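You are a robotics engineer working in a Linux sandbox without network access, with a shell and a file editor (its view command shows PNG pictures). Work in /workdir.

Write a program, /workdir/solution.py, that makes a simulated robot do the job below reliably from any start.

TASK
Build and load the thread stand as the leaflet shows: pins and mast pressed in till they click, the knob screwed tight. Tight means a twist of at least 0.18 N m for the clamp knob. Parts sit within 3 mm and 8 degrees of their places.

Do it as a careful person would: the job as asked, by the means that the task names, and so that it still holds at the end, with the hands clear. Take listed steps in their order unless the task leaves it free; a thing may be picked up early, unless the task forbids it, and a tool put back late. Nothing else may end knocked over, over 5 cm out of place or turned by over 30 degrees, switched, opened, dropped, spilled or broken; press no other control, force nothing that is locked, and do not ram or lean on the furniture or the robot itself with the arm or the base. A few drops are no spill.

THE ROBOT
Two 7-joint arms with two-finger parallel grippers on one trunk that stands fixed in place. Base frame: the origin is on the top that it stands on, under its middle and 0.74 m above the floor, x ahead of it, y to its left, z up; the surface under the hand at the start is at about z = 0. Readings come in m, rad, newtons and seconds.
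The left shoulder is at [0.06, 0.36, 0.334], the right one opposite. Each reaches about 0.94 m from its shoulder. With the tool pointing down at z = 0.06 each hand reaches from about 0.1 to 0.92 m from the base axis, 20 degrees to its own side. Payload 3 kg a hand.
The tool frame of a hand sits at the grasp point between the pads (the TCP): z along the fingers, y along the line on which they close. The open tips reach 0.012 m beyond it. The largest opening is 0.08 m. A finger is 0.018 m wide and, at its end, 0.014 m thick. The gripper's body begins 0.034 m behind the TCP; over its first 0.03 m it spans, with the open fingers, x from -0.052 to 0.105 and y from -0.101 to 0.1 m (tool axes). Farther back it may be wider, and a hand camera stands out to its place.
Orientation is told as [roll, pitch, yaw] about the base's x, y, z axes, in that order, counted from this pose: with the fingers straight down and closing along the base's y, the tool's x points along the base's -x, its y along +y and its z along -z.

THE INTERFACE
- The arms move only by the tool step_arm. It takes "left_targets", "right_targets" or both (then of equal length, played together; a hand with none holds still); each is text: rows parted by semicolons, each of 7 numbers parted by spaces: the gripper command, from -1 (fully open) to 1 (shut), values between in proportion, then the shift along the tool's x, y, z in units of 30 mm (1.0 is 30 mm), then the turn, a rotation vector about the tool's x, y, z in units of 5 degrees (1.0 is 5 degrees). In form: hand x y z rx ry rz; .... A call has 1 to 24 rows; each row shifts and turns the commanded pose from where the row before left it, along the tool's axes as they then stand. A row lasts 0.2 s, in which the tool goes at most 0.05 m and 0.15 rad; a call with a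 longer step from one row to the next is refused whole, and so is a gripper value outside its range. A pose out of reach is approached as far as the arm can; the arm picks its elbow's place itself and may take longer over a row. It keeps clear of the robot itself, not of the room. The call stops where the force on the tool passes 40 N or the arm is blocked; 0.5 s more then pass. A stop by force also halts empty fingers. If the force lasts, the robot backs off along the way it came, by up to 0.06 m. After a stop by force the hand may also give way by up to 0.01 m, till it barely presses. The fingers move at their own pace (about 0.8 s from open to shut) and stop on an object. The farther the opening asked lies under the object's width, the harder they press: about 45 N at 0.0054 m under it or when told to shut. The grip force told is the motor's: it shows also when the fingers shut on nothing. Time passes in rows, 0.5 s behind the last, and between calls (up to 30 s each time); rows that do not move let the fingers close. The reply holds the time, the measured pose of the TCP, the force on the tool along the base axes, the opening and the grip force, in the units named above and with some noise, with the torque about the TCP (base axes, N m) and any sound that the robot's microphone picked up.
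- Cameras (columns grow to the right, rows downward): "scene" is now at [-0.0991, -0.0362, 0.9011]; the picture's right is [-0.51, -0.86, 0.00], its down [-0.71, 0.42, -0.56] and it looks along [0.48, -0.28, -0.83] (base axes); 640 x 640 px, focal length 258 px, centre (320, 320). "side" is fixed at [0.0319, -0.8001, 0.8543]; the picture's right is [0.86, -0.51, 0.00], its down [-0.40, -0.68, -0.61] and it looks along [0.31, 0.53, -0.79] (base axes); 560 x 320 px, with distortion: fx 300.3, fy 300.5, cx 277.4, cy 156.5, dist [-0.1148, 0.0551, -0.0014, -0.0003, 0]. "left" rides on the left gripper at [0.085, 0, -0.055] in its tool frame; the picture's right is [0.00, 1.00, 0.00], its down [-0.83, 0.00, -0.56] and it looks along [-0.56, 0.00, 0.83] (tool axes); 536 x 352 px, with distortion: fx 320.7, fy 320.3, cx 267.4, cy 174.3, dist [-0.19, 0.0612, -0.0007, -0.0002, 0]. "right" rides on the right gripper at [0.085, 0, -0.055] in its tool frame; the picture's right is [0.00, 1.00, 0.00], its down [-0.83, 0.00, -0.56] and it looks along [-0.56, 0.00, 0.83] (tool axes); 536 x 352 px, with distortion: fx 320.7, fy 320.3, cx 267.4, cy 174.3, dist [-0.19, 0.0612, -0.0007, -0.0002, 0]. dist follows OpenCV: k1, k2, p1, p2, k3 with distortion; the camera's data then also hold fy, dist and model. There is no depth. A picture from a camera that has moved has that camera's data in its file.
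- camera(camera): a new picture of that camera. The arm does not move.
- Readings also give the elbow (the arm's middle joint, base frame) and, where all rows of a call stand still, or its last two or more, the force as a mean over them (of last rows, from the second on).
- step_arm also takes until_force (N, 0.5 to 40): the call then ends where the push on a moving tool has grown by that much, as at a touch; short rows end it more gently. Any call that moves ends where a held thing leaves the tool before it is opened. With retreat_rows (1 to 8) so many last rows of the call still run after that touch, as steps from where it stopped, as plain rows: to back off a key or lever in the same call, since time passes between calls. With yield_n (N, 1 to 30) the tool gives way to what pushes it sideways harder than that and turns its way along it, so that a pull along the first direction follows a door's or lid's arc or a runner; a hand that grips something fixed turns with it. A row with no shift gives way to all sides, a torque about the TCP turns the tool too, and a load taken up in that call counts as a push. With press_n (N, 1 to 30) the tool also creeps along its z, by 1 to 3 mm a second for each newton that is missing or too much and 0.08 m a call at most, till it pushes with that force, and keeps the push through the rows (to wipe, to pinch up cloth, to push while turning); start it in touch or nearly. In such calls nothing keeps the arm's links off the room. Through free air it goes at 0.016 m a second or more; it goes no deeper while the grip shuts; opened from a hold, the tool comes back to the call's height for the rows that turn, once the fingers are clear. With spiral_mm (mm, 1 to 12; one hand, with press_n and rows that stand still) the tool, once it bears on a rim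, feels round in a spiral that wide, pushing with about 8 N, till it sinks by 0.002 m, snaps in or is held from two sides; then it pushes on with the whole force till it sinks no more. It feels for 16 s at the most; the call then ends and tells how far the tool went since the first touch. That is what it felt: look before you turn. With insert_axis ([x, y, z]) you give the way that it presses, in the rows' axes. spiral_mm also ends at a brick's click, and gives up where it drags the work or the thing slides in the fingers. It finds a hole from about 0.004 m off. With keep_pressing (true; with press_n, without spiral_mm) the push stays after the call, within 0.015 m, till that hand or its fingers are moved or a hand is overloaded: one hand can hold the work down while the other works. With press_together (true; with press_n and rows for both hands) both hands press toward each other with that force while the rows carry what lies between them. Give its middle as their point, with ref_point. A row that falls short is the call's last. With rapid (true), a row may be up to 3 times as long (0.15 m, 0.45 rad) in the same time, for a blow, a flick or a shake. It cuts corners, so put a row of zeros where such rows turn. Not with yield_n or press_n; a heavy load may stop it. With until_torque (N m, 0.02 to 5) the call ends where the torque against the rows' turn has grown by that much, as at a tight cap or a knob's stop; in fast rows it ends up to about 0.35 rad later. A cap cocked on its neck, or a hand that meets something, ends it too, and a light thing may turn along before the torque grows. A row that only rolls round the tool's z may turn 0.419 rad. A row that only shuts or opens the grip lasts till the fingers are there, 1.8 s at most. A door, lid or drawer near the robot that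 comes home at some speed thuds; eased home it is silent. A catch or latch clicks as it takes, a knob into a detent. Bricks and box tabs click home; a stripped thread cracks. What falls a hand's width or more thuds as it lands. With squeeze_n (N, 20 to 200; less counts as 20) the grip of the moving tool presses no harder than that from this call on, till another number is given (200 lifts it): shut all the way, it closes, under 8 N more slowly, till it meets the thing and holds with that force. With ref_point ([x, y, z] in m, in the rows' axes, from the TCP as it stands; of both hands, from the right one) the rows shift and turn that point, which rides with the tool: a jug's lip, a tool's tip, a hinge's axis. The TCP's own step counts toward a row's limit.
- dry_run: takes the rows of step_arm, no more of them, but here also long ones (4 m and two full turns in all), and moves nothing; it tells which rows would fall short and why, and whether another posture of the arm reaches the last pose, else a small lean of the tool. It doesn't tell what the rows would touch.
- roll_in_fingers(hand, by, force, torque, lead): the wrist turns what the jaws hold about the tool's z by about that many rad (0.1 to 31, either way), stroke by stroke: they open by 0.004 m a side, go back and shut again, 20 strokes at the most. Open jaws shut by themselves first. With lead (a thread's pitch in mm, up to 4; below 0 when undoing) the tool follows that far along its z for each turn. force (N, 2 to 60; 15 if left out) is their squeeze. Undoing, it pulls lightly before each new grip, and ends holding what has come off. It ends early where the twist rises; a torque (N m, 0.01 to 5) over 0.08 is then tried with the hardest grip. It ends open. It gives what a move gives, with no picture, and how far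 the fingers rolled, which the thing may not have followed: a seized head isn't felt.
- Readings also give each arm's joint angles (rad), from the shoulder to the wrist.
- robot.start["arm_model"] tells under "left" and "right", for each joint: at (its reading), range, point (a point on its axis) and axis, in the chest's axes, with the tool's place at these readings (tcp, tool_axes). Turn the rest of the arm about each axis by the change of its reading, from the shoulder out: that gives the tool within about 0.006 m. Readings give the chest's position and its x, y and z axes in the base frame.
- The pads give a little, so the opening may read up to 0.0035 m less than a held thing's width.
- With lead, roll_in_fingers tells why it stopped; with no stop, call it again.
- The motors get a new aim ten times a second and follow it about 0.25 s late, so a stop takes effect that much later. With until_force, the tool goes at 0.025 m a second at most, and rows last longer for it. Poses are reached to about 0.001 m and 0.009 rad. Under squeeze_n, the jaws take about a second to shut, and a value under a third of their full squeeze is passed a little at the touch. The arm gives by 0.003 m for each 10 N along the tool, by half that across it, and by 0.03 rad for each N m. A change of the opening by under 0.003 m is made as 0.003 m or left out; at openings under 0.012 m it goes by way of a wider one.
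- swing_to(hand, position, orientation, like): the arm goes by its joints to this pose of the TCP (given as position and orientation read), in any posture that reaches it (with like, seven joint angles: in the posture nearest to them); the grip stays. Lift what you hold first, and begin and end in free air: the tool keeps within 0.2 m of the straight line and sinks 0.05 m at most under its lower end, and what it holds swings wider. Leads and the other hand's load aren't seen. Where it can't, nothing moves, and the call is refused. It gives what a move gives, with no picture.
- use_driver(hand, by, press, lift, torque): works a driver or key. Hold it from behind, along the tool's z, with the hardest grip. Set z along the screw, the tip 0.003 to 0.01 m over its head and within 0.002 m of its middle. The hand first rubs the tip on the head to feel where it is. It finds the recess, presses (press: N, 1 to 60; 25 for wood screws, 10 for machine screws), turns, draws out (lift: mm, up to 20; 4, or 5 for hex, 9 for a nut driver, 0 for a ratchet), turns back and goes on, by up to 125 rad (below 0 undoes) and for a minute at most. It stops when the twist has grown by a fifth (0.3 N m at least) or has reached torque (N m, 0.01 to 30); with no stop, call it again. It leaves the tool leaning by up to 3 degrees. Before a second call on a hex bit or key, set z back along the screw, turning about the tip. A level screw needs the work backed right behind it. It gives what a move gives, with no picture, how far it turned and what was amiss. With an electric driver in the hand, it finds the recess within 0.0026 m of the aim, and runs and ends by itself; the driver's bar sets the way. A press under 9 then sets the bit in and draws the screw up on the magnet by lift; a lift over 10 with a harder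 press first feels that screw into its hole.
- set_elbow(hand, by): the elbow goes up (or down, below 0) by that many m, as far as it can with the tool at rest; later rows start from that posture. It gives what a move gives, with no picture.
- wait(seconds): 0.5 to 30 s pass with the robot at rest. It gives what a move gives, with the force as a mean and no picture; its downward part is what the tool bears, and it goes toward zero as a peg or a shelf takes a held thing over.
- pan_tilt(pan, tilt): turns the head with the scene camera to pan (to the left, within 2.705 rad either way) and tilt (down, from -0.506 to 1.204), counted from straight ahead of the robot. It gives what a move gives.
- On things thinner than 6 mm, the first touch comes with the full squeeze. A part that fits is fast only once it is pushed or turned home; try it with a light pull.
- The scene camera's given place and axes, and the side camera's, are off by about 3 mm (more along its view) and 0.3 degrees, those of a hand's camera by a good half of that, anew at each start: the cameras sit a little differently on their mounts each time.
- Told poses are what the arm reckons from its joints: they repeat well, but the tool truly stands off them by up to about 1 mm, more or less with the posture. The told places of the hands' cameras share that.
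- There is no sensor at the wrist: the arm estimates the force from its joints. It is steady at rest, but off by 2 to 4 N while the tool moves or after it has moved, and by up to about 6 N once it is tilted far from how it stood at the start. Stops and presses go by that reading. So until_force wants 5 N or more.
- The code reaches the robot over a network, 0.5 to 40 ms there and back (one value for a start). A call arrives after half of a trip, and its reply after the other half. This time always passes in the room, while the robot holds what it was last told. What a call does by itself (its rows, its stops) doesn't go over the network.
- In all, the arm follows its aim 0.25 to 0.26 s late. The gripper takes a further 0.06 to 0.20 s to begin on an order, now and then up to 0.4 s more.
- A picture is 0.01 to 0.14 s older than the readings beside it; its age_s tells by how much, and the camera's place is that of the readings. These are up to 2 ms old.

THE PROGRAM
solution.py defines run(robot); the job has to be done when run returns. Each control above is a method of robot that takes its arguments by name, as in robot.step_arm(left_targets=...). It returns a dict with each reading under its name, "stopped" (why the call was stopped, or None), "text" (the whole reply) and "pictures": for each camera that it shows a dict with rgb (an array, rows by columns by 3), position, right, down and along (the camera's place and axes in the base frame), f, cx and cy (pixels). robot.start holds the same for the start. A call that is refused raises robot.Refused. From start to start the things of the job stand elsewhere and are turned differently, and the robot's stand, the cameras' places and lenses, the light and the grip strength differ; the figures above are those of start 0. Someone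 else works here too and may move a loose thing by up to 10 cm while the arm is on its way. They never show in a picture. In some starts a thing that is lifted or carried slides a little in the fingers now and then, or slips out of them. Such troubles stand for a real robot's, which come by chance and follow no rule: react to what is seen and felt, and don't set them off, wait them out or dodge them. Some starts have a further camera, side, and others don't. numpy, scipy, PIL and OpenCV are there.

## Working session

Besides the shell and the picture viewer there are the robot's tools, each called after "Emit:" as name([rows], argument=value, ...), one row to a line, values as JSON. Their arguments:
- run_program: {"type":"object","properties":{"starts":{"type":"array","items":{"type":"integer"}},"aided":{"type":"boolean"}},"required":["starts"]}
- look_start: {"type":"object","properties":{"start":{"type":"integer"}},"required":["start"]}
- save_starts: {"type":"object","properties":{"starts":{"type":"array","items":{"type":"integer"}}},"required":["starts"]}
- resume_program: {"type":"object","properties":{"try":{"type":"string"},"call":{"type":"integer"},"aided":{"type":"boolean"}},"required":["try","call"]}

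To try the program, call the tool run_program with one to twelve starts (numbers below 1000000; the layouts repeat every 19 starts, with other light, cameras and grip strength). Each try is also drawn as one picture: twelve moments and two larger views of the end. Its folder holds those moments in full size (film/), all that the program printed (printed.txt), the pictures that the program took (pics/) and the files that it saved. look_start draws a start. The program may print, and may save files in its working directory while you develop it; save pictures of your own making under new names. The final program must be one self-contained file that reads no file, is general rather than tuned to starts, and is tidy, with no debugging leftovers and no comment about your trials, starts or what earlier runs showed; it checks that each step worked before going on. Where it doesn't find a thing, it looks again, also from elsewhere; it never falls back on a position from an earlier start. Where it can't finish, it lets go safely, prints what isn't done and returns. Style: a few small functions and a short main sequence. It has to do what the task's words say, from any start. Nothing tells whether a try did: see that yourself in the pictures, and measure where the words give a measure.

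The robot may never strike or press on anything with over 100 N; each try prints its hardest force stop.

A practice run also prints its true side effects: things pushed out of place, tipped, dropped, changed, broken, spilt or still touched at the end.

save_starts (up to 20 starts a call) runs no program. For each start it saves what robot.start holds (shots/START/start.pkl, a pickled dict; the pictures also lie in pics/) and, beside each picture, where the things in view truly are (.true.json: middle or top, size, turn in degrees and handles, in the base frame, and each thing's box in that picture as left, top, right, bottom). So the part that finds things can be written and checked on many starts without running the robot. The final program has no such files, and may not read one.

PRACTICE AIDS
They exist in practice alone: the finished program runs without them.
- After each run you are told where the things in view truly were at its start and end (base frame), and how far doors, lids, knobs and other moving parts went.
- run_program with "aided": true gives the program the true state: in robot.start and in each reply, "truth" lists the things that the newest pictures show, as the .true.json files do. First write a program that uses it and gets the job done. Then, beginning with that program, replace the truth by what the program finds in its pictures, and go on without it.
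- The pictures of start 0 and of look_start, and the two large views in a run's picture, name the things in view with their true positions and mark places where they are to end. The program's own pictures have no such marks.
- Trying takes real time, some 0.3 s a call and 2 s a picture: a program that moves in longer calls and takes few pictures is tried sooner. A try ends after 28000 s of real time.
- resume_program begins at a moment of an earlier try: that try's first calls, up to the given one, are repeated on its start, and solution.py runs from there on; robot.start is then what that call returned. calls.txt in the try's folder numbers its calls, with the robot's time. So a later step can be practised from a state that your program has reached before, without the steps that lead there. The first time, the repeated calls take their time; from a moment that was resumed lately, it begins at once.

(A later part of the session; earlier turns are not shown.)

View /workdir/runs/016_start137/film.png

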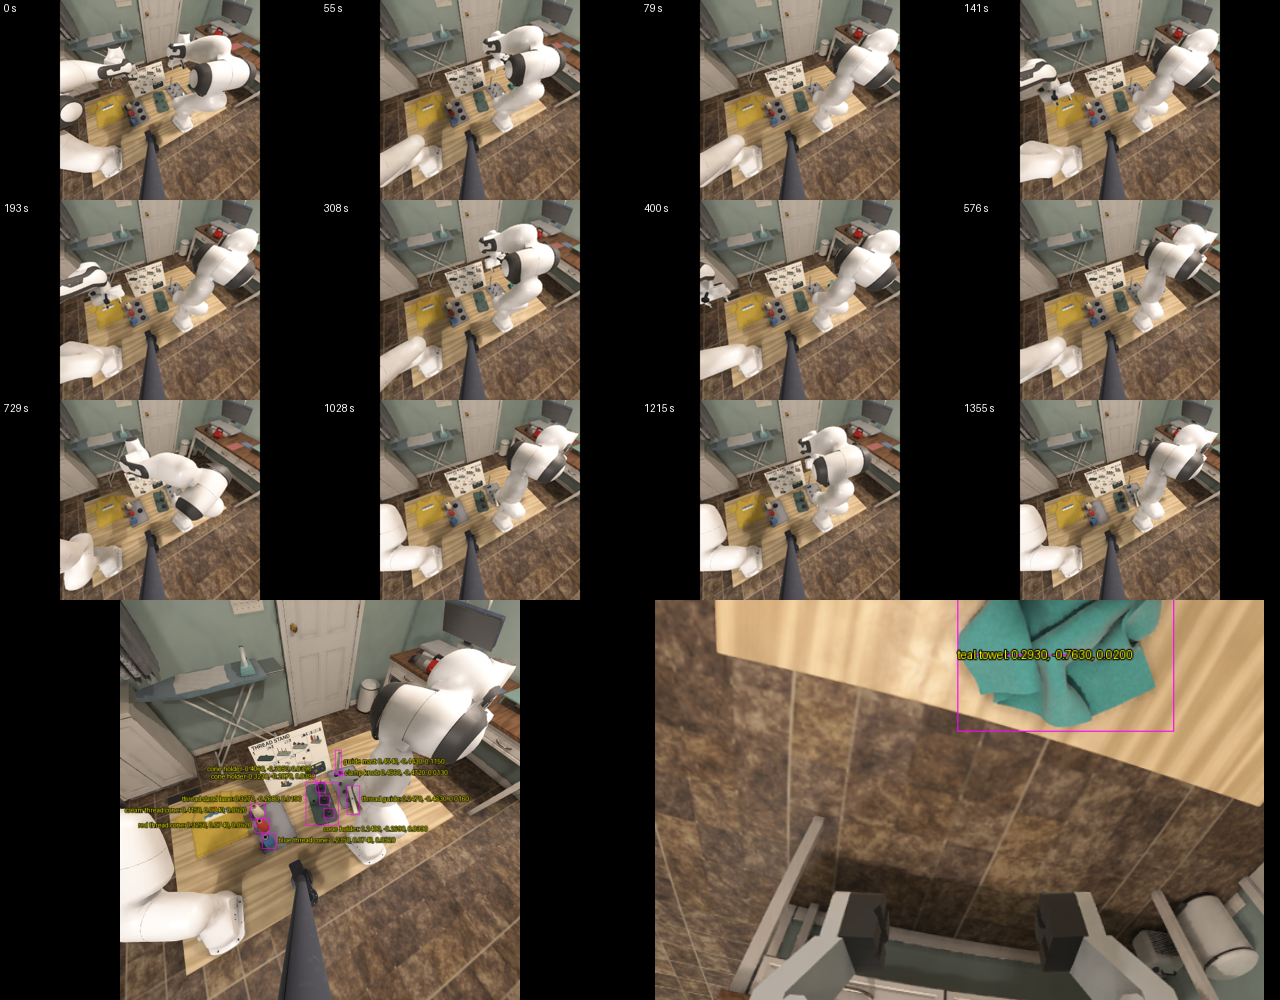

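```bash
cd /workdir; wc -l dev/*.py solution.py; head -c 9000 runs/016_start137/log.txt
```

```text
   111 dev/a_geo.py
   148 dev/aided1.py
   187 dev/b_arm.py
    93 dev/base.py
   101 dev/c_shape.py
     7 dev/calls.py
   132 dev/d_plan.py
    31 dev/dims.py
    37 dev/e1.py
   168 dev/e_see.py
   204 dev/f_world.py
   222 dev/g_task.py
    14 dev/kv.py
    22 dev/layouts.py
     7 dev/m1.py
    13 dev/mont.py
    52 dev/off.py
    23 dev/probe1.py
     7 dev/t1.py
    24 dev/t10.py
    29 dev/t11.py
    10 dev/t12.py
    11 dev/t2.py
     7 dev/t3.py
    14 dev/t4.py
    22 dev/t5.py
    22 dev/t6.py
     9 dev/t7.py
    12 dev/t8.py
    22 dev/t9.py
    26 dev/t_plan.py
    39 dev/t_probe.py
    32 dev/t_sim.py
    20 dev/t_sur.py
    42 dev/vis.py
    63 dev/vt.py
    42 dev/z_log.py
  1167 solution.py
  3192 total
[  34] views 6
[  34]   see k006 base 0.53 ['0.40'] [0.3282, -0.2677, 0.0] yaw -12.2 tilt 0.0 err [1.2, 0.3, 0.0]
[  73] views 4
[  73] mount right [np.float64(0.7), np.float64(0.43)] [-0.0008, -0.0003, -0.0057]
[ 104] views 4
[ 104] mount left [np.float64(0.69), np.float64(0.46)] [0.0024, -0.001, -0.0017]
[ 104]   see k014 base 0.70  [0.3271, -0.2674, 0.0] yaw -12.0 tilt 0.0 err [0.1, 0.6, 0.0]
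[ 104]   see k014 tray 0.54 ['0.53'] [0.3261, 0.0327, 0.0] yaw 0.0 tilt 0.0 err [1.1, 2.7, -0.0]
[ 104]   see k014 tray 0.50 ['0.46'] [0.5933, -0.1648, 0.0] yaw 89.9 tilt 0.0 err [268.3, -194.8, 0.0]
[ 104]   see k014 leaflet 0.60 ['0.34'] [0.5013, -0.2331, 0.0] yaw -0.1 tilt 0.0 err [2.8, 1.8, 0.0]
[ 104]   see k014 rack 0.13 NO ['0.10'] [0.3269, 0.0327, 0.0] yaw -179.2 tilt 0.0 err [-12.1, 535.7, -0.0]
[ 104]   see k014 red cone 0.61 ['0.12'] [0.3252, 0.0756, 0.004] yaw 0.0 tilt 0.0 err [0.2, 1.6, 0.0]
[ 104]   see k014 blue cone 0.56 ['0.10'] [0.2351, 0.0756, 0.004] yaw 0.0 tilt 0.0 err [0.1, 1.6, 0.0]
[ 104]   see k014 cream cone 0.53 ['0.18'] [0.4153, 0.0755, 0.004] yaw 0.0 tilt 0.0 err [0.3, 1.5, 0.0]
[ 104]   see k014 holder 0.65 ['0.64'] [0.3254, -0.0127, 0.004] yaw 0.0 tilt 0.0 err [0.4, 1.3, 0.0]
[ 104]   see k014 holder 0.64 ['0.63'] [0.2354, -0.0129, 0.004] yaw 0.0 tilt 0.0 err [0.4, 1.1, 0.0]
[ 104]   see k014 holder 0.63 ['0.14'] [0.4151, -0.0127, 0.004] yaw 0.0 tilt 0.0 err [0.1, 1.3, 0.0]
[ 104]   see k014 guide 0.72 ['0.50'] [0.2058, -0.5306, 0.0108] yaw -15.3 tilt 1.6 err [-0.3, 0.5, -1.3]
[ 104]   see k014 mast 0.18 NO ['0.15'] [0.4606, -0.3199, 0.0] yaw 80.0 tilt 0.4 err [28.9, 133.4, -4.0]
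[ 104]   see k014 knob 0.41 ['0.30'] [0.447, -0.5425, 0.0] yaw 0.0 tilt 0.0 err [1.0, -0.5, -4.0]
[ 104]   see k014 pin 0.40 ['0.40'] [0.3018, -0.4598, 0.0] yaw 0.0 tilt 0.3 err [-0.2, -0.0, -4.0]
[ 104]   see k014 pin 0.40 ['0.35'] [0.3618, -0.4558, 0.0] yaw 0.0 tilt 0.0 err [-0.1, 0.2, -4.0]
[ 104]   see k014 pin 0.35 ['0.22'] [0.242, -0.4624, 0.0] yaw -0.0 tilt 0.2 err [-0.1, 0.6, -4.0]
[ 163] views 6
[ 163]   see k020 base 0.72  [0.327, -0.2674, 0.0] yaw -12.0 tilt 0.0 err [-0.0, 0.6, 0.0]
[ 163]   see k020 tray 0.52  [0.3256, 0.0315, 0.0] yaw 0.1 tilt 0.0 err [0.6, 1.5, 0.0]
[ 163]   see k020 tray 0.64  [0.5927, -0.1623, 0.0] yaw 90.1 tilt 0.0 err [267.7, -192.3, 0.0]
[ 163]   see k020 leaflet 0.56  [0.5006, -0.2345, 0.0] yaw -0.0 tilt 0.0 err [2.1, 0.5, 0.0]
[ 163]   see k020 rack 0.15 NO ['0.14'] [0.3301, 0.0347, 0.0] yaw -177.3 tilt 0.0 err [-8.9, 537.7, 0.0]
[ 163]   see k020 red cone 0.60  [0.3249, 0.0756, 0.004] yaw 0.0 tilt 0.0 err [-0.1, 1.6, 0.0]
[ 163]   see k020 blue cone 0.58  [0.2349, 0.0755, 0.004] yaw 0.0 tilt 0.0 err [-0.1, 1.5, 0.0]
[ 163]   see k020 cream cone 0.55  [0.415, 0.0755, 0.004] yaw 0.0 tilt 0.0 err [-0.0, 1.5, 0.0]
[ 163]   see k020 holder 0.67  [0.3251, -0.0127, 0.004] yaw 0.0 tilt 0.0 err [0.1, 1.3, 0.0]
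[ 163]   see k020 holder 0.64  [0.2352, -0.0128, 0.004] yaw 0.0 tilt 0.0 err [0.2, 1.2, 0.0]
[ 163]   see k020 holder 0.67  [0.4149, -0.0127, 0.004] yaw 0.0 tilt 0.0 err [-0.1, 1.3, 0.0]
[ 163]   see k020 guide 0.66  [0.2057, -0.531, 0.0105] yaw -15.2 tilt 1.9 err [-0.3, 0.2, -1.1]
[ 163]   see k020 mast 0.17 NO ['0.13'] [0.4616, -0.0441, 0.004] yaw 100.0 tilt 0.4 err [29.7, 409.1, -0.0]
[ 163]   see k020 knob 0.39  [0.4466, -0.5434, 0.0] yaw 0.0 tilt 0.0 err [0.6, -1.4, -4.0]
[ 163]   see k020 pin 0.41  [0.3015, -0.4597, 0.0] yaw 0.0 tilt 0.4 err [-0.6, 0.0, -4.0]
[ 163]   see k020 pin 0.42  [0.3618, -0.4557, 0.0] yaw 0.0 tilt 0.0 err [-0.2, 0.3, -4.0]
[ 163]   see k020 pin 0.37  [0.2421, -0.4622, 0.0] yaw 0.0 tilt 0.5 err [-0.3, 0.8, -4.0]
[ 215] views 6
[ 215]   see k026 base 0.72  [0.3269, -0.2675, 0.0] yaw -11.9 tilt 0.0 err [-0.1, 0.5, -0.0]
[ 215]   see k026 tray 0.57  [0.326, 0.0321, 0.0] yaw -0.1 tilt 0.0 err [1.0, 2.1, -0.0]
[ 215]   see k026 tray 0.61  [0.5937, -0.1604, 0.0] yaw 90.1 tilt 0.0 err [268.7, -190.4, 0.0]
[ 215]   see k026 leaflet 0.55  [0.5015, -0.2332, 0.0] yaw -0.0 tilt 0.0 err [3.0, 1.8, 0.0]
[ 215]   see k026 rack 0.11 NO ['0.08'] [0.3279, 0.0312, 0.0] yaw 178.6 tilt 0.0 err [-11.1, 534.2, -0.0]
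[ 215]   see k026 red cone 0.60  [0.3253, 0.0753, 0.004] yaw 0.0 tilt 0.0 err [0.3, 1.3, 0.0]
[ 215]   see k026 blue cone 0.57  [0.2351, 0.0753, 0.004] yaw 0.0 tilt 0.0 err [0.1, 1.3, 0.0]
[ 215]   see k026 cream cone 0.55  [0.4154, 0.0753, 0.004] yaw 0.0 tilt 0.0 err [0.4, 1.3, 0.0]
[ 215]   see k026 holder 0.65  [0.3251, -0.0129, 0.004] yaw 0.0 tilt 0.0 err [0.1, 1.1, 0.0]
[ 215]   see k026 holder 0.66  [0.2353, -0.013, 0.004] yaw 0.0 tilt 0.0 err [0.3, 1.0, 0.0]
[ 215]   see k026 holder 0.64  [0.415, -0.0129, 0.004] yaw 0.0 tilt 0.0 err [0.0, 1.1, 0.0]
[ 215]   see k026 guide 0.75  [0.2061, -0.5301, 0.0116] yaw -15.4 tilt 1.6 err [0.0, 0.9, -0.8]
[ 215]   see k026 mast 0.14 NO ['0.13'] [0.4983, -0.0315, 0.0] yaw 99.6 tilt 0.8 err [67.6, 420.0, -4.0]
[ 215]   see k026 knob 0.51  [0.4471, -0.5435, 0.0] yaw 0.0 tilt 0.0 err [1.1, -1.5, -4.0]
[ 215]   see k026 pin 0.36  [0.302, -0.4596, 0.0] yaw -0.0 tilt 0.5 err [-0.1, 0.1, -4.0]
[ 215]   see k026 pin 0.38  [0.362, -0.4555, 0.0] yaw 0.0 tilt 0.2 err [-0.0, 0.3, -4.0]
[ 215]   see k026 pin 0.34  [0.2422, -0.4626, 0.0] yaw -0.0 tilt 0.5 err [-0.1, 0.3, -4.0]
[ 215] == pin right cost 0.661 fails 0 direct [-0.03, 0.39, 0.08, 0.03, 0.0, 0.6] [0.51, 0.32, 0.09, -0.72, -0.0, 0.6]
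pin: the right arm did not get there (stopped in row 15 (right hand): the force on the tool passed its limit at 83 N (the readings are from after the stop); the commanded pose is now the measured one)
[ 239] RETRY
[ 281] views 9
[ 281]   see k035 base 0.74  [0.3269, -0.2675, 0.0] yaw -11.9 tilt 0.0 err [-0.1, 0.5, 0.0]
[ 281]   see k035 tray 0.55  [0.3253, 0.0316, 0.0] yaw 0.3 tilt 0.0 err [0.3, 1.6, -0.0]
[ 281]   see k035 tray 0.64  [0.593, -0.1622, 0.0] yaw 90.2 tilt 0.0 err [268.0, -192.2, 0.0]
[ 281]   see k035 leaflet 0.62  [0.5012, -0.2339, 0.0] yaw -0.1 tilt 0.0 err [2.7, 0.9, -0.0]
[ 281]   see k035 rack 0.15 NO ['0.13'] [0.3301, 0.0375, 0.0] yaw -177.4 tilt 0.0 err [-8.9, 540.5, -0.0]
[ 281]   see k035 red cone 0.61  [0.325, 0.0754, 0.004] yaw 0.0 tilt 0.0 err [-0.0, 1.4, 0.0]
[ 281]   see k035 blue cone 0.57  [0.2349, 0.0755, 0.004] yaw 0.0 tilt 0.0 err [-0.1, 1.5, 0.0]
[ 281]   see k035 cream cone 0.56  [0.415, 0.0754, 0.004] yaw 0.0 tilt 0.0 err [0.0, 1.4, 0.0]
[ 281]   see k035 holder 0.67  [0.3253, -0.0128, 0.004] yaw 0.0 tilt 0.0 err [0.3, 1.2, 0.0]
[ 281]   see k035 holder 0.64  [0.2353, -0.013, 0.004] yaw 0.0 tilt 0.0 err [0.3, 1.0, 0.0]
[ 281]   see k035 holder 0.65  [0.415, -0.0128, 0.004] yaw 0.0 tilt 0.0 err [0.0, 1.2, 0.0]
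[ 281]   see k035 guide 0.72  [0.2058, -0.5305, 0.011] yaw -15.3 tilt 2.1 err [-0.3, -0.2, -0.3]
[ 281]   see k035 mast 0.17 NO ['0.16'] [0.455, 0.0432, 0.004] yaw 80.0 tilt 0.5 err [17.2, 496.8, -0.0]
[ 281]   see k035 knob 0.50  [0.4469, -0.543, 0.0] yaw 0.0 tilt 0.0 err [0.9, -1.0, -4.0]
[ 281]   see k035 pin 0.39  [0.3019, -0.4588, 0.0] yaw 0.0 tilt 0.5 err [-0.4, 1.0, -4.0]
[ 281]   see k035 pin 0.43  [0.2425, -0.4622, 0.0] yaw 0.0 tilt 0.8 err [-0.2, 1.0, -4.0]
[ 281]   see k035 pin 0.39 ['0.05'] [0.3619, -0.4557, 0.0] yaw 0.0 tilt 0.1 err [-0.2, 0.2, -4.0]
[ 281] == pin right cost 0.6723 fails 1 direct [-0.09, 0.41, 0.08, -0.17, 0.0, 0.6] [0.41, 0.32, 0.09, -0.88, 0.0, 0.6]
pin: the right arm did not get there (stopped in row 13 (right hand): the force on the tool passed its limit at 61 N (the readings are from after the stop); the commanded pose is now the measured one)
[ 312] RETRY
[ 353] views 9
[ 353]   see k044 base 0.74  [0.3268, -0.2676, 0.0] yaw -11.9 tilt 0.0 err [-0.2, 0.4, 0.0]
[ 353]   see k044 tray 0.56  [0.3259, 0.0311, 0.0] yaw 0.3 tilt 0.0 err [0.9, 1.1, -0.0]
[ 353]   see k044 tray 0.62  [0.5936, -0.1616, 0.0] yaw 90.1 tilt 0.0 err [268.6, -191.6, 0.0]
[ 353]   see k044 leaflet 0.59  [0.5016, -0.2331, 0.0] yaw -0.1 tilt 0.0 err [3.1, 1.7, -0.0]
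[ 353]   see k044 rack 0.14 NO ['0.12'] [0.3283, 0.0307, 0.0] yaw 178.7 tilt 0.0 err [-10.7, 533.7, 0.0]
[ 353]   see k044 red cone 0.61  [0.3251, 0.0753, 0.004] yaw 0.0 tilt 0.0 err [0.1, 1.3, 0.0]
[ 353]   see k044 blue cone 0.58  [0.2351, 0.0753, 0.004] yaw 0.0 tilt 0.0 err [0.1, 1.3, 0.0]
[ 353]   see k044 cream cone 0.55  [0.4153, 0.0752, 0.004] yaw 0.0 tilt 0.0 err [0.3, 1.2, 0.0]
[ 353]   see k044 holder 0.65  [0.3252, -0.0129, 0.004] yaw 0.0 tilt 0.0 err [0.2, 1.1, 0.0]
[ 353]   see k044 holder 0.67  [0.2353, -0.0129, 0.004] yaw 0.0 tilt 0.0 err [0.3, 1.1, 0.0]
[ 353]   see k044 holder 0.67  [0.4149, -0.0129, 0.004] yaw 0.0 tilt 0.0 err [-0.1, 1.1, 0.0]
[ 353]   see k044 guide 0.70  [0.2058, -0.5307, 0.0106] yaw -15.3 tilt 2.1 err [-0.2, -0.5, -0.8]
[ 353]   see k044 mast 0.12 NO ['0.10'] [0.4993, -0.0287, 0.0] yaw 0.0 tilt 1.1 err [66.3, 423.9, -4.0]
[ 353]   see k044 knob 0.60  [0.447, -0.5432, 0.0] yaw 0.0 tilt 0.0 err [1.0, -1.2, -4.0]
[ 353]   see k044 pin 0.40  [0.3024, -0.459, 0.0] yaw 0.0 tilt 0.6 err [-0.2, 1.0, -4.0]
[ 353]   see k044 p
```

```bash
cd /workdir; cat dev/a_geo.py dev/c_shape.py dev/e_see.py
```

```text
from collections import namedtuple
from contextlib import suppress
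from functools import lru_cache, partial
from itertools import islice

import cv2
import numpy as np
from scipy.spatial.distance import cdist
from scipy.spatial.transform import Rotation

UP = np.array([0.0, 0.0, 1.0])
DOWN = np.diag([-1.0, 1.0, -1.0])


class Retry(Exception):
    """A step went wrong in a way that a fresh look and another go may cure."""


def unit(v):
    return v / np.maximum(np.linalg.norm(v, axis=-1, keepdims=True), 1e-12)


def turn(vector):
    return Rotation.from_rotvec(vector).as_matrix()


def spin(angle):
    return turn([0, 0, angle])


def wrap(angle):
    return (angle + np.pi) % (2 * np.pi) - np.pi


def pose(p=(0, 0, 0), R=np.eye(3)):
    T = np.eye(4)
    T[:3, :3], T[:3, 3] = R, p
    return T


def inv(T):
    return np.linalg.inv(T)


def apply(T, points):
    return np.asarray(points) @ T[:3, :3].T + T[:3, 3]


def raised(T, by):
    return pose(T[:3, 3] + by * UP, T[:3, :3])


def heading(T):
    return np.arctan2(T[1, 0], T[0, 0])


def gap(A, B):
    """Distance and angle between two poses."""
    return (np.linalg.norm(A[:3, 3] - B[:3, 3]),
            Rotation.from_matrix(A[:3, :3].T @ B[:3, :3]).magnitude())


def close(A, B, distance, angle=4):
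    return bool(np.all(np.less(gap(A, B), (distance, angle))))


def aim(yaw, lean=0.0):
    """Tool axes: fingers down, leaning toward the camera's side by `lean`, turned by `yaw`."""
    return spin(yaw) @ turn([0, lean, 0]) @ DOWN


def beads(a, b, radius, pitch=0.01):
    """A row of balls (x, y, z, radius) from a to b."""
    n = int(np.ceil(np.linalg.norm(np.subtract(b, a)) / pitch)) + 1
    return np.c_[np.linspace(a, b, n), np.linspace(*np.broadcast_to(radius, 2), n)]


def bead_ring(radius, z, size):
    a = np.arange(16) * np.pi / 8
    return np.c_[radius * np.cos(a), radius * np.sin(a), np.full(16, z), np.full(16, size)]


def bead_frame(hx, hy, z, size):
    c = [(hx, hy, z), (-hx, hy, z), (-hx, -hy, z), (hx, -hy, z)]
    return np.vstack([beads(c[i - 1], c[i], size, 2 * size) for i in range(4)])


def moved(T, balls):
    return np.c_[apply(T, balls[:, :3]), balls[:, 3]]


PITCH, PIN_Y, MAST_Y = 0.085, -0.0198, 0.0435
BOSSES = [(x, PIN_Y) for x in (-PITCH, 0, PITCH)]
SLEEVES, SOCKET = [(x, 0.045) for x in (-0.095, -0.035, 0.025)], (0.095, 0.045)
RESTS = [(x, -0.06) for x in (-0.095, 0.025)]
BALLS = {
    'pin': beads((0, 0, 0.005), (0, 0, 0.087), 0.0055, 0.006),
    'holder': np.vstack([bead_ring(0.024, 0.002, 0.004), bead_ring(0.009, 0.024, 0.006), [[0, 0, 0.014, 0.015]]]),
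    'cone': np.vstack([beads((0, 0, 0.027), (0, 0, 0.074), (0.027, 0.022)), bead_ring(0.02, 0.008, 0.008),
                       bead_ring(0.013, 0.091, 0.005), bead_ring(0.008, 0.1, 0.003)]),
    'mast': np.vstack([beads((0, 0, 0.009), (0, 0, 0.2), 0.009), beads((0, 0, 0.2), (0, 0, 0.219), 0.004)]),
    'guide': np.vstack([beads((-0.09, y, 0.006), (0.09, y, 0.006), 0.006) for y in (-0.005, 0.005)]
                       + [beads((x, -0.012, 0.006), (x, -0.064, 0.006), (0.002, 0.006)) for x in (-PITCH, 0, PITCH)]),
    'knob': bead_ring(0.007, 0.009, 0.009),
    'tray': bead_frame(0.1375, 0.0928, 0.009, 0.003),
    'rack': np.vstack([[[*SOCKET, 0.014, 0.015]], [[*at, 0.006, 0.012] for at in SLEEVES]]
                      + [beads((x, y - 0.012, 0.01), (x, y + 0.012, 0.01), 0.003, 0.005) for x, y in RESTS]),
    'base': np.vstack([bead_frame(0.128, 0.06, 0.006, 0.006), [[0, MAST_Y, 0.024, 0.018]],
                       [[x, PIN_Y, 0.012, 0.014] for x in (-PITCH, 0, PITCH)]]),
    'leaflet': np.vstack([beads((0.015, y, 0), (0.208, y, 0.262), 0.016, 0.025) for y in np.linspace(-0.2, 0.2, 17)]),
}


# ---------------------------------------------------------------- shapes of the things

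def loop(hx, hy, z, at=(0, 0), corner=0.0):
    """A level rectangle with rounded corners."""
    k = 8 if corner else 1
    a = (np.arange(4 * k) + 0.5) * np.pi / 2 / k
    rim = np.c_[np.cos(a), np.sin(a)]
    xy = np.sign(rim) * [hx - corner, hy - corner] + corner * rim / np.cos(np.pi / 4 / k) + at
    return np.c_[xy, np.full(4 * k, z)]


def ring(r, z, at=(0, 0)):
    return loop(r, r, z, at, r)


def lathe(*profile, at=(0, 0)):
    return [ring(r, z, at) for r, z in profile]


def drum(r, z0, z1, at=(0, 0)):
    return lathe((r, z0), (r, z1), at=at)


def block(hx, hy, z0, z1, at=(0, 0), corner=0.0):
    return [loop(hx, hy, z, at, corner) for z in (z0, z1)]


class Shape:
    """Convex solids, each a stack of loops, and lines drawn on them; kept as points along their edges."""

    def __init__(self, solids, lines=(), spots=(), pitch=0.003):
        self.planes, self.spots, edges = [], np.reshape(spots, (-1, 3)), []
        for loops in map(np.array, solids):
            sides = unit(np.cross(np.roll(loops, -1, 1)[:-1] - loops[:-1], loops[1:] - loops[:-1]))
            faces = np.concatenate([0 * sides[:1] - UP, sides, 0 * sides[:1] + UP])
            anchors = np.concatenate([loops[:1], loops])
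            self.planes.append(np.unique(np.dstack([faces, (faces * anchors).sum(2)]).reshape(-1, 4).round(9), axis=0))
            for k, i in np.ndindex(loops.shape[:2]):
                edges.append((loops[k, i - 1], loops[k, i], faces[k, i - 1], faces[k + 1, i - 1], False))
                if k:
                    edges.append((loops[k - 1, i], loops[k, i], faces[k, i - 1], faces[k, i], False))
        for line in lines:
            face = UP if line[0, 2] > 0 else -UP
            edges += [(line[i - 1], line[i], face, face, True) for i in range(len(line))]
        rows = []
        for a, b, one, other, drawn in edges:
            length = np.linalg.norm(b - a)
            n = max(1, round(length / pitch))
            rows += [[*(a + (b - a) * (i + 0.5) / n), *(b - a) / length, *one, *other, drawn or one @ other < 0.4, length / n]
                     for i in range(n)]
        rows = np.array(rows)
        self.points, self.along, self.one, self.other = np.split(rows[:, :12], 4, axis=1)
        self.sharp, self.length = rows[:, 12] > 0, rows[:, 13]
        self.middle = (self.points.min(0) + self.points.max(0)) / 2
        self.radius = np.linalg.norm(self.points - self.middle, axis=1).max()

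    def hides(self, points, eye):
        """Which of the points the solids hide from the eye, all in the shape's own frame."""
        hidden = np.zeros(len(points), bool)
        near = np.linalg.norm(np.cross(unit(points - eye), self.middle - eye), axis=1) < self.radius
        for planes in self.planes if near.any() else ():
            start = points[near] @ planes[:, :3].T - planes[:, 3] + 0.0002
            slope = (eye - points[near]) @ planes[:, :3].T + 1e-12
            enter = np.where(slope < 0, -start / slope, 0).max(1)
            leave = np.where(slope > 0, -start / slope, 1).min(1)
            hidden[near] |= np.maximum(enter, 0) < np.minimum(leave, 1)
        return hidden

    def outline(self, eye):
        """Indices of the edge points that show from the eye."""
        sight = eye - self.points
        one, other = (sight * self.one).sum(1) > 0, (sight * self.other).sum(1) > 0
        drawn = np.flatnonzero((one != other) | (one & other & self.sharp))
        return drawn[~self.hides(self.points[drawn], eye)]


SHAPES = {
    'base': Shape([block(0.1344, 0.0662, 0.002, 0.0113, corner=0.031), block(0.0133, 0.0103, 0.0113, 0.0377, (0, MAST_Y))]
                  + [drum(0.0117, 0.0113, 0.0235, at) for at in BOSSES],
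                  [loop(0.0082, 0.0052, 0.0377, (0, MAST_Y))] + [ring(0.0052, 0.0235, at) for at in BOSSES],
                  [(x, y, 0.012) for x in (-0.11, -0.045, 0.045, 0.11) for y in (-0.04, 0.04)]),
    'tray': Shape([block(0.139, 0.0943, 0.001, 0.004, corner=0.01)], [loop(0.139, 0.0943, 0.011, corner=0.01)],
                  [(x, y, 0.004) for x in (-0.12, -0.06, 0, 0.06, 0.12) for y in (-0.07, 0, 0.07)], 0.006),
    'rack': Shape([block(0.0085, 0.0116, 0.004, 0.0264, SOCKET)] + [drum(0.0105, 0.004, 0.0156, at) for at in SLEEVES]
                  + [block(0.003, 0.014, 0.004, 0.013, at) for at in RESTS]),
    'pin': Shape([drum(0.0049, 0, 0.091)]),
    'holder': Shape([drum(0.0278, 0, 0.0046), lathe((0.0147, 0.0046), (0.013, 0.03))],
                    [ring(0.0054, 0.03), ring(0.0054, 0)], ring(0.021, 0.005)[::4]),
    'cone': Shape([lathe((0.0245, 0), (0.0277, 0.011), (0.0204, 0.088), (0.0169, 0.096)),
                   lathe((0.0117, 0.096), (0.011, 0.1028))], [ring(0.0084, 0.1028), ring(0.0169, 0.096)], ring(0.0225, 0.07)[::4]),
    'mast': Shape([block(0.0078, 0.0047, 0, 0.2), block(0.005, 0.0035, 0.2, 0.211), drum(0.003, 0.211, 0.222)]),
    'guide': Shape([block(0.095, 0.0111, 0, 0.0115)],
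                   [loop(0.0054, 0.0039, 0.0115)] + [ring(0.0074, 0.006, (x, -0.0635))[::2] for x in (-PITCH, 0, PITCH)]
                   + [loop(0.0009, 0.022, 0.006, (x, -0.034)) for x in (-PITCH, 0, PITCH)],
                   [(x, 0, 0.012) for x in (-0.08, -0.06, -0.04, -0.02, 0.02, 0.04, 0.06, 0.08)]),
    'knob': Shape([drum(0.0143, 0.003, 0.0165)], spots=ring(0.009, 0.017)[::4]),
    'leaflet': Shape([[loop(0.001, 0.21, 0), loop(0.001, 0.21, 0.265, (0.193, 0))]], pitch=0.01,
                     spots=[(0.005, y, 0.01) for y in np.linspace(-0.19, 0.19, 9)]),
}


# ---------------------------------------------------------------- seeing

def sample(image, uv):
    uv = np.asarray(uv, np.float32)
    return cv2.remap(image, uv[..., 0], uv[..., 1], cv2.INTER_LINEAR)


def nudge(values):
    return pose(values[:3], turn(values[3:]))


class View:
    """A picture of a hand's camera, with its gradients and the part of it that the fingers leave free."""

    def __init__(self, picture, arm):
        self.picture, self.arm = picture, arm
        self.told = pose(picture['position'], np.column_stack([picture[k] for k in ('right', 'down', 'along')]))
        self.image = cv2.GaussianBlur(picture['rgb'].astype(np.float32), (0, 0), 0.7)
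        self.dx, self.dy = (cv2.Sobel(self.image, -1, *d, scale=1 / 8) for d in ((1, 0), (0, 1)))
        self.free = np.zeros(self.image.shape[:2], np.float32)
        self.free[3:-3, 3:-3] = 1
        corners = np.array([(x, y, z) for x in (-1, 1) for y in (-1, 1) for z in (-1, 1)])
        for middle, half in list(zip(*hand_boxes(arm.width)))[-4:]:
            uv = self.project(apply(inv(self.told) @ arm.pose, middle + corners * (half + 0.002)))
            cv2.fillConvexPoly(self.free, cv2.convexHull(uv.round().astype(np.int32)), 0)
        xx, xy, yy = (cv2.GaussianBlur((a * b).mean(2), (0, 0), 0.6)
                      for a, b in ((self.dx, self.dx), (self.dx, self.dy), (self.dy, self.dy)))
        faint = 0.5 + 0.025 * cv2.GaussianBlur(self.image.mean(2), (0, 0), 2)
        self.grain = np.dstack([xx - yy, 2 * xy]) * (self.free / (xx + yy + faint ** 2))[..., None]
        self.haze = 1.5 * cv2.GaussianBlur(self.grain, (0, 0), 2.5)
        red, green, blue = np.log(cv2.GaussianBlur(self.image, (0, 0), 1) + 2).transpose(2, 0, 1)
        self.tint = np.dstack([red - green, blue - green, green - np.median(green)])

    @property
    def pose(self):
        return self.told @ self.arm.mount

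    def project(self, points):
        """Pixels of points given in the camera's frame."""
        k1, k2, p1, p2, k3 = self.picture['dist']
        depth = np.maximum(points[..., 2], 0.005)
        x, y = points[..., 0] / depth, points[..., 1] / depth
        r = x * x + y * y
        gain = 1 + r * (k1 + r * (k2 + r * k3)) + 2 * p1 * y + 2 * p2 * x
        return np.stack([self.picture['f'] * (x * gain + p2 * r) + self.picture['cx'],
                         self.picture['fy'] * (y * gain + p1 * r) + self.picture['cy']], -1)

    def faces(self, point, margin):
        x, y, depth = apply(inv(self.pose), point)
        return abs(x) < depth + margin and abs(y) < 0.65 * depth + margin

    def edges(self, shape, T, others=()):
        """The shape's edge points that show at pose T, their normals in the picture and their lengths in pixels."""
        eye, M = self.pose[:3, 3], inv(self.pose) @ T
        i = shape.outline(apply(inv(T), eye))
        for other, where in others:
            i = i[~other.hides(apply(inv(where) @ T, shape.points[i]), apply(inv(where), eye))]
        along = (self.project(apply(M, shape.points[i] + 1e-4 * shape.along[i])) - self.project(apply(M, shape.points[i]))) / 1e-4
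        return shape.points[i], unit(along)[:, ::-1] * [1, -1], np.linalg.norm(along, axis=1) * shape.length[i]

    def agreement(self, uv, normals, hazy=False):
        """1 where a clear edge runs across the normals, 0 on plain ground, -1 where one runs along them."""
        doubled = np.c_[normals[:, 0] ** 2 - normals[:, 1] ** 2, 2 * normals[:, 0] * normals[:, 1]]
        return (sample(self.haze if hazy else self.grain, uv) * doubled[:, None]).sum(2)

    def nearest_edge(self, uv, normals, reach):
        """How far along each normal the likeliest edge lies, and how well it agrees."""
        steps = np.arange(-2.5 * reach - 0.5, 2.5 * reach + 0.6, 0.5)
        at = uv[:, None] + steps[:, None] * normals[:, None]
        slope = np.linalg.norm(sample(self.dx, at) * normals[:, None, :1] + sample(self.dy, at) * normals[:, None, 1:], axis=2)
        before, here, after = slope[:, :-2], slope[:, 1:-1], slope[:, 2:]
        merit = ((here > before) & (here >= after)) * self.agreement(at[:, 1:-1], normals).clip(0) * np.exp(-0.5 * (steps[1:-1] / reach) ** 2)
        best = np.arange(len(uv)), merit.argmax(1)
        peak = 0.25 * (before - after)[best] / np.minimum((before - 2 * here + after)[best], -1e-6)
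        return steps[1:-1][best[1]] + peak.clip(-0.5, 0.5), merit[best]


def fit(shape, views, T, slack, others=(), reaches=(4, 3, 2, 1.5, 1, 1), about=None, mount_slack=0.0):
    """Draws the shape's edges onto those in the views.

    `slack` bounds the shift and turn in the frame `about`, `mount_slack` those of the camera on its mount.
    Returns the pose, the share of its edges that was found, and the camera's correction."""
    about = pose(T[:3, 3]) if about is None else about
    scale = np.r_[slack, np.broadcast_to(mount_slack, 6)]
    free = np.flatnonzero(scale)
    x = np.zeros(12)

    def place(x):
        return about @ nudge(x[:6] * scale[:6]) @ inv(about) @ T, nudge(x[6:] * scale[6:])

    def pixels(view, points, x):
        where, mount = place(x)
        return view.project(apply(inv(view.pose @ mount) @ where, points))

    for reach in reaches:
        normal, pull, found, shown = np.eye(len(free)), -x[free], 0.0, 60.0
        for view in views:
            points, normals, lengths = view.edges(shape, place(x)[0], others)
            if len(points):
                uv = pixels(view, points, x)
                offset, merit = view.nearest_edge(uv, normals, reach)
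                lengths = lengths * (sample(view.free, uv[None])[0] > 0.99)
                J = np.column_stack([((pixels(view, points, x + 0.01 * np.eye(12)[k]) - uv) * normals).sum(1) / 0.01 for k in free])
                weighted = J.T * merit * np.minimum(lengths, 3) / 4
                normal, pull = normal + weighted @ J, pull + weighted @ offset
                found, shown = found + lengths @ merit, shown + lengths.sum()
        x[free] += np.linalg.solve(normal, pull)
    return place(x)[0], found / shown, place(x)[1]


TINTS = {  # log of red to green, of blue to green, of brightness to the table's; and how much each varies
    'base': ((-0.15, -0.11, -0.42), (0.08, 0.1, 0.45)), 'leaflet': ((0.04, -0.1, 0.2), (0.08, 0.1, 0.4)),
    'tray': ((0.03, -0.03, -0.2), (0.08, 0.09, 0.5)),
    'holder': ((0.06, -0.06, -1.3), (0.14, 0.14, 0.45)), 'knob': ((0.05, -0.05, -1.0), (0.12, 0.12, 0.4)),
    'guide': ((0.05, -0.1, 0.5), (0.08, 0.11, 0.25)), 'red cone': ((0.8, -0.18, -0.84), (0.3, 0.2, 0.6)),
    'cream cone': ((0.1, -0.21, 0.15), (0.08, 0.11, 0.35)), 'blue cone': ((-0.27, 0.22, -0.54), (0.15, 0.17, 0.6))}


def colour_match(thing, views, R, places):
    """How well, from 0 to 1, the colours in the views fit the thing at each of the places."""
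    if thing.name not in TINTS:
        return np.ones(len(places))
    (usual, spread), total, shown = TINTS[thing.name], 0, 0.5
    for view in views:
        spots = thing.shape.spots[~thing.shape.hides(thing.shape.spots, (view.pose[:3, 3] - places.mean(0)) @ R)]
        if len(spots):
            uv = view.project(apply(inv(view.pose), (spots @ R.T)[:, None] + places))
            free = sample(view.free, uv)
            total += (free * np.exp(-(((sample(view.tint, uv) - usual) / spread) ** 2).sum(2) / 4)).sum(0)
            shown += free.sum(0)
    return total / shown + np.zeros(len(places))


def edge_match(shape, views, R, places, hazy):
    """How well, from -1 to 1, the edges in the views fit the shape at each of the places, which lie close together."""
    total, shown = 0, 0
    for view in views:
        points, normals, lengths = view.edges(shape, pose(places.mean(0), R))
        if len(points):
            some = np.searchsorted(np.cumsum(lengths), (np.arange(64) + 0.5) / 64 * lengths.sum())
            uv = view.project(apply(inv(view.pose), (points[some] @ R.T)[:, None] + places))
            total += view.agreement(uv, normals[some], hazy).sum(0)
            shown += sample(view.free, uv).sum(0)
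    return total / (shown + 32) + np.zeros(len(places))


def candidates(thing, views, rotations, places, count):
    """The likeliest poses of a thing that rests on one of the places, well apart from each other."""
    big, found = thing.shape.radius > 0.08, []
    tiles = np.unique(np.floor(places[:, :2] / (0.16 if big else 0.05)), axis=0, return_inverse=True)[1].ravel()
    for tile in range(tiles.max() + 1):
        here = places[tiles == tile]
        facing = [view for view in views if view.faces(here.mean(0), 0.12)]
        for R in rotations if facing else ():
            at = here - R @ thing.shape.middle * [1, 1, 0] - (thing.shape.points @ R[2]).min() * UP * (R[2, 2] < 0.9)
            colour = colour_match(thing, facing, R, at)
            at, colour = at[colour > 0.3], colour[colour > 0.3]
            if len(at):
                score = edge_match(thing.shape, facing, R, at, big) * colour ** 0.5
                found.append((score.max(), pose(at[score.argmax()], R)))
    best = []
    for _, T in sorted(found, key=lambda f: -f[0]):
        if len(best) < count and all(np.linalg.norm(apply(T - other, thing.shape.middle)) > 0.012 or
                                     big and gap(T, other)[1] > 0.2 for other in best):
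            best.append(T)
    return best
```

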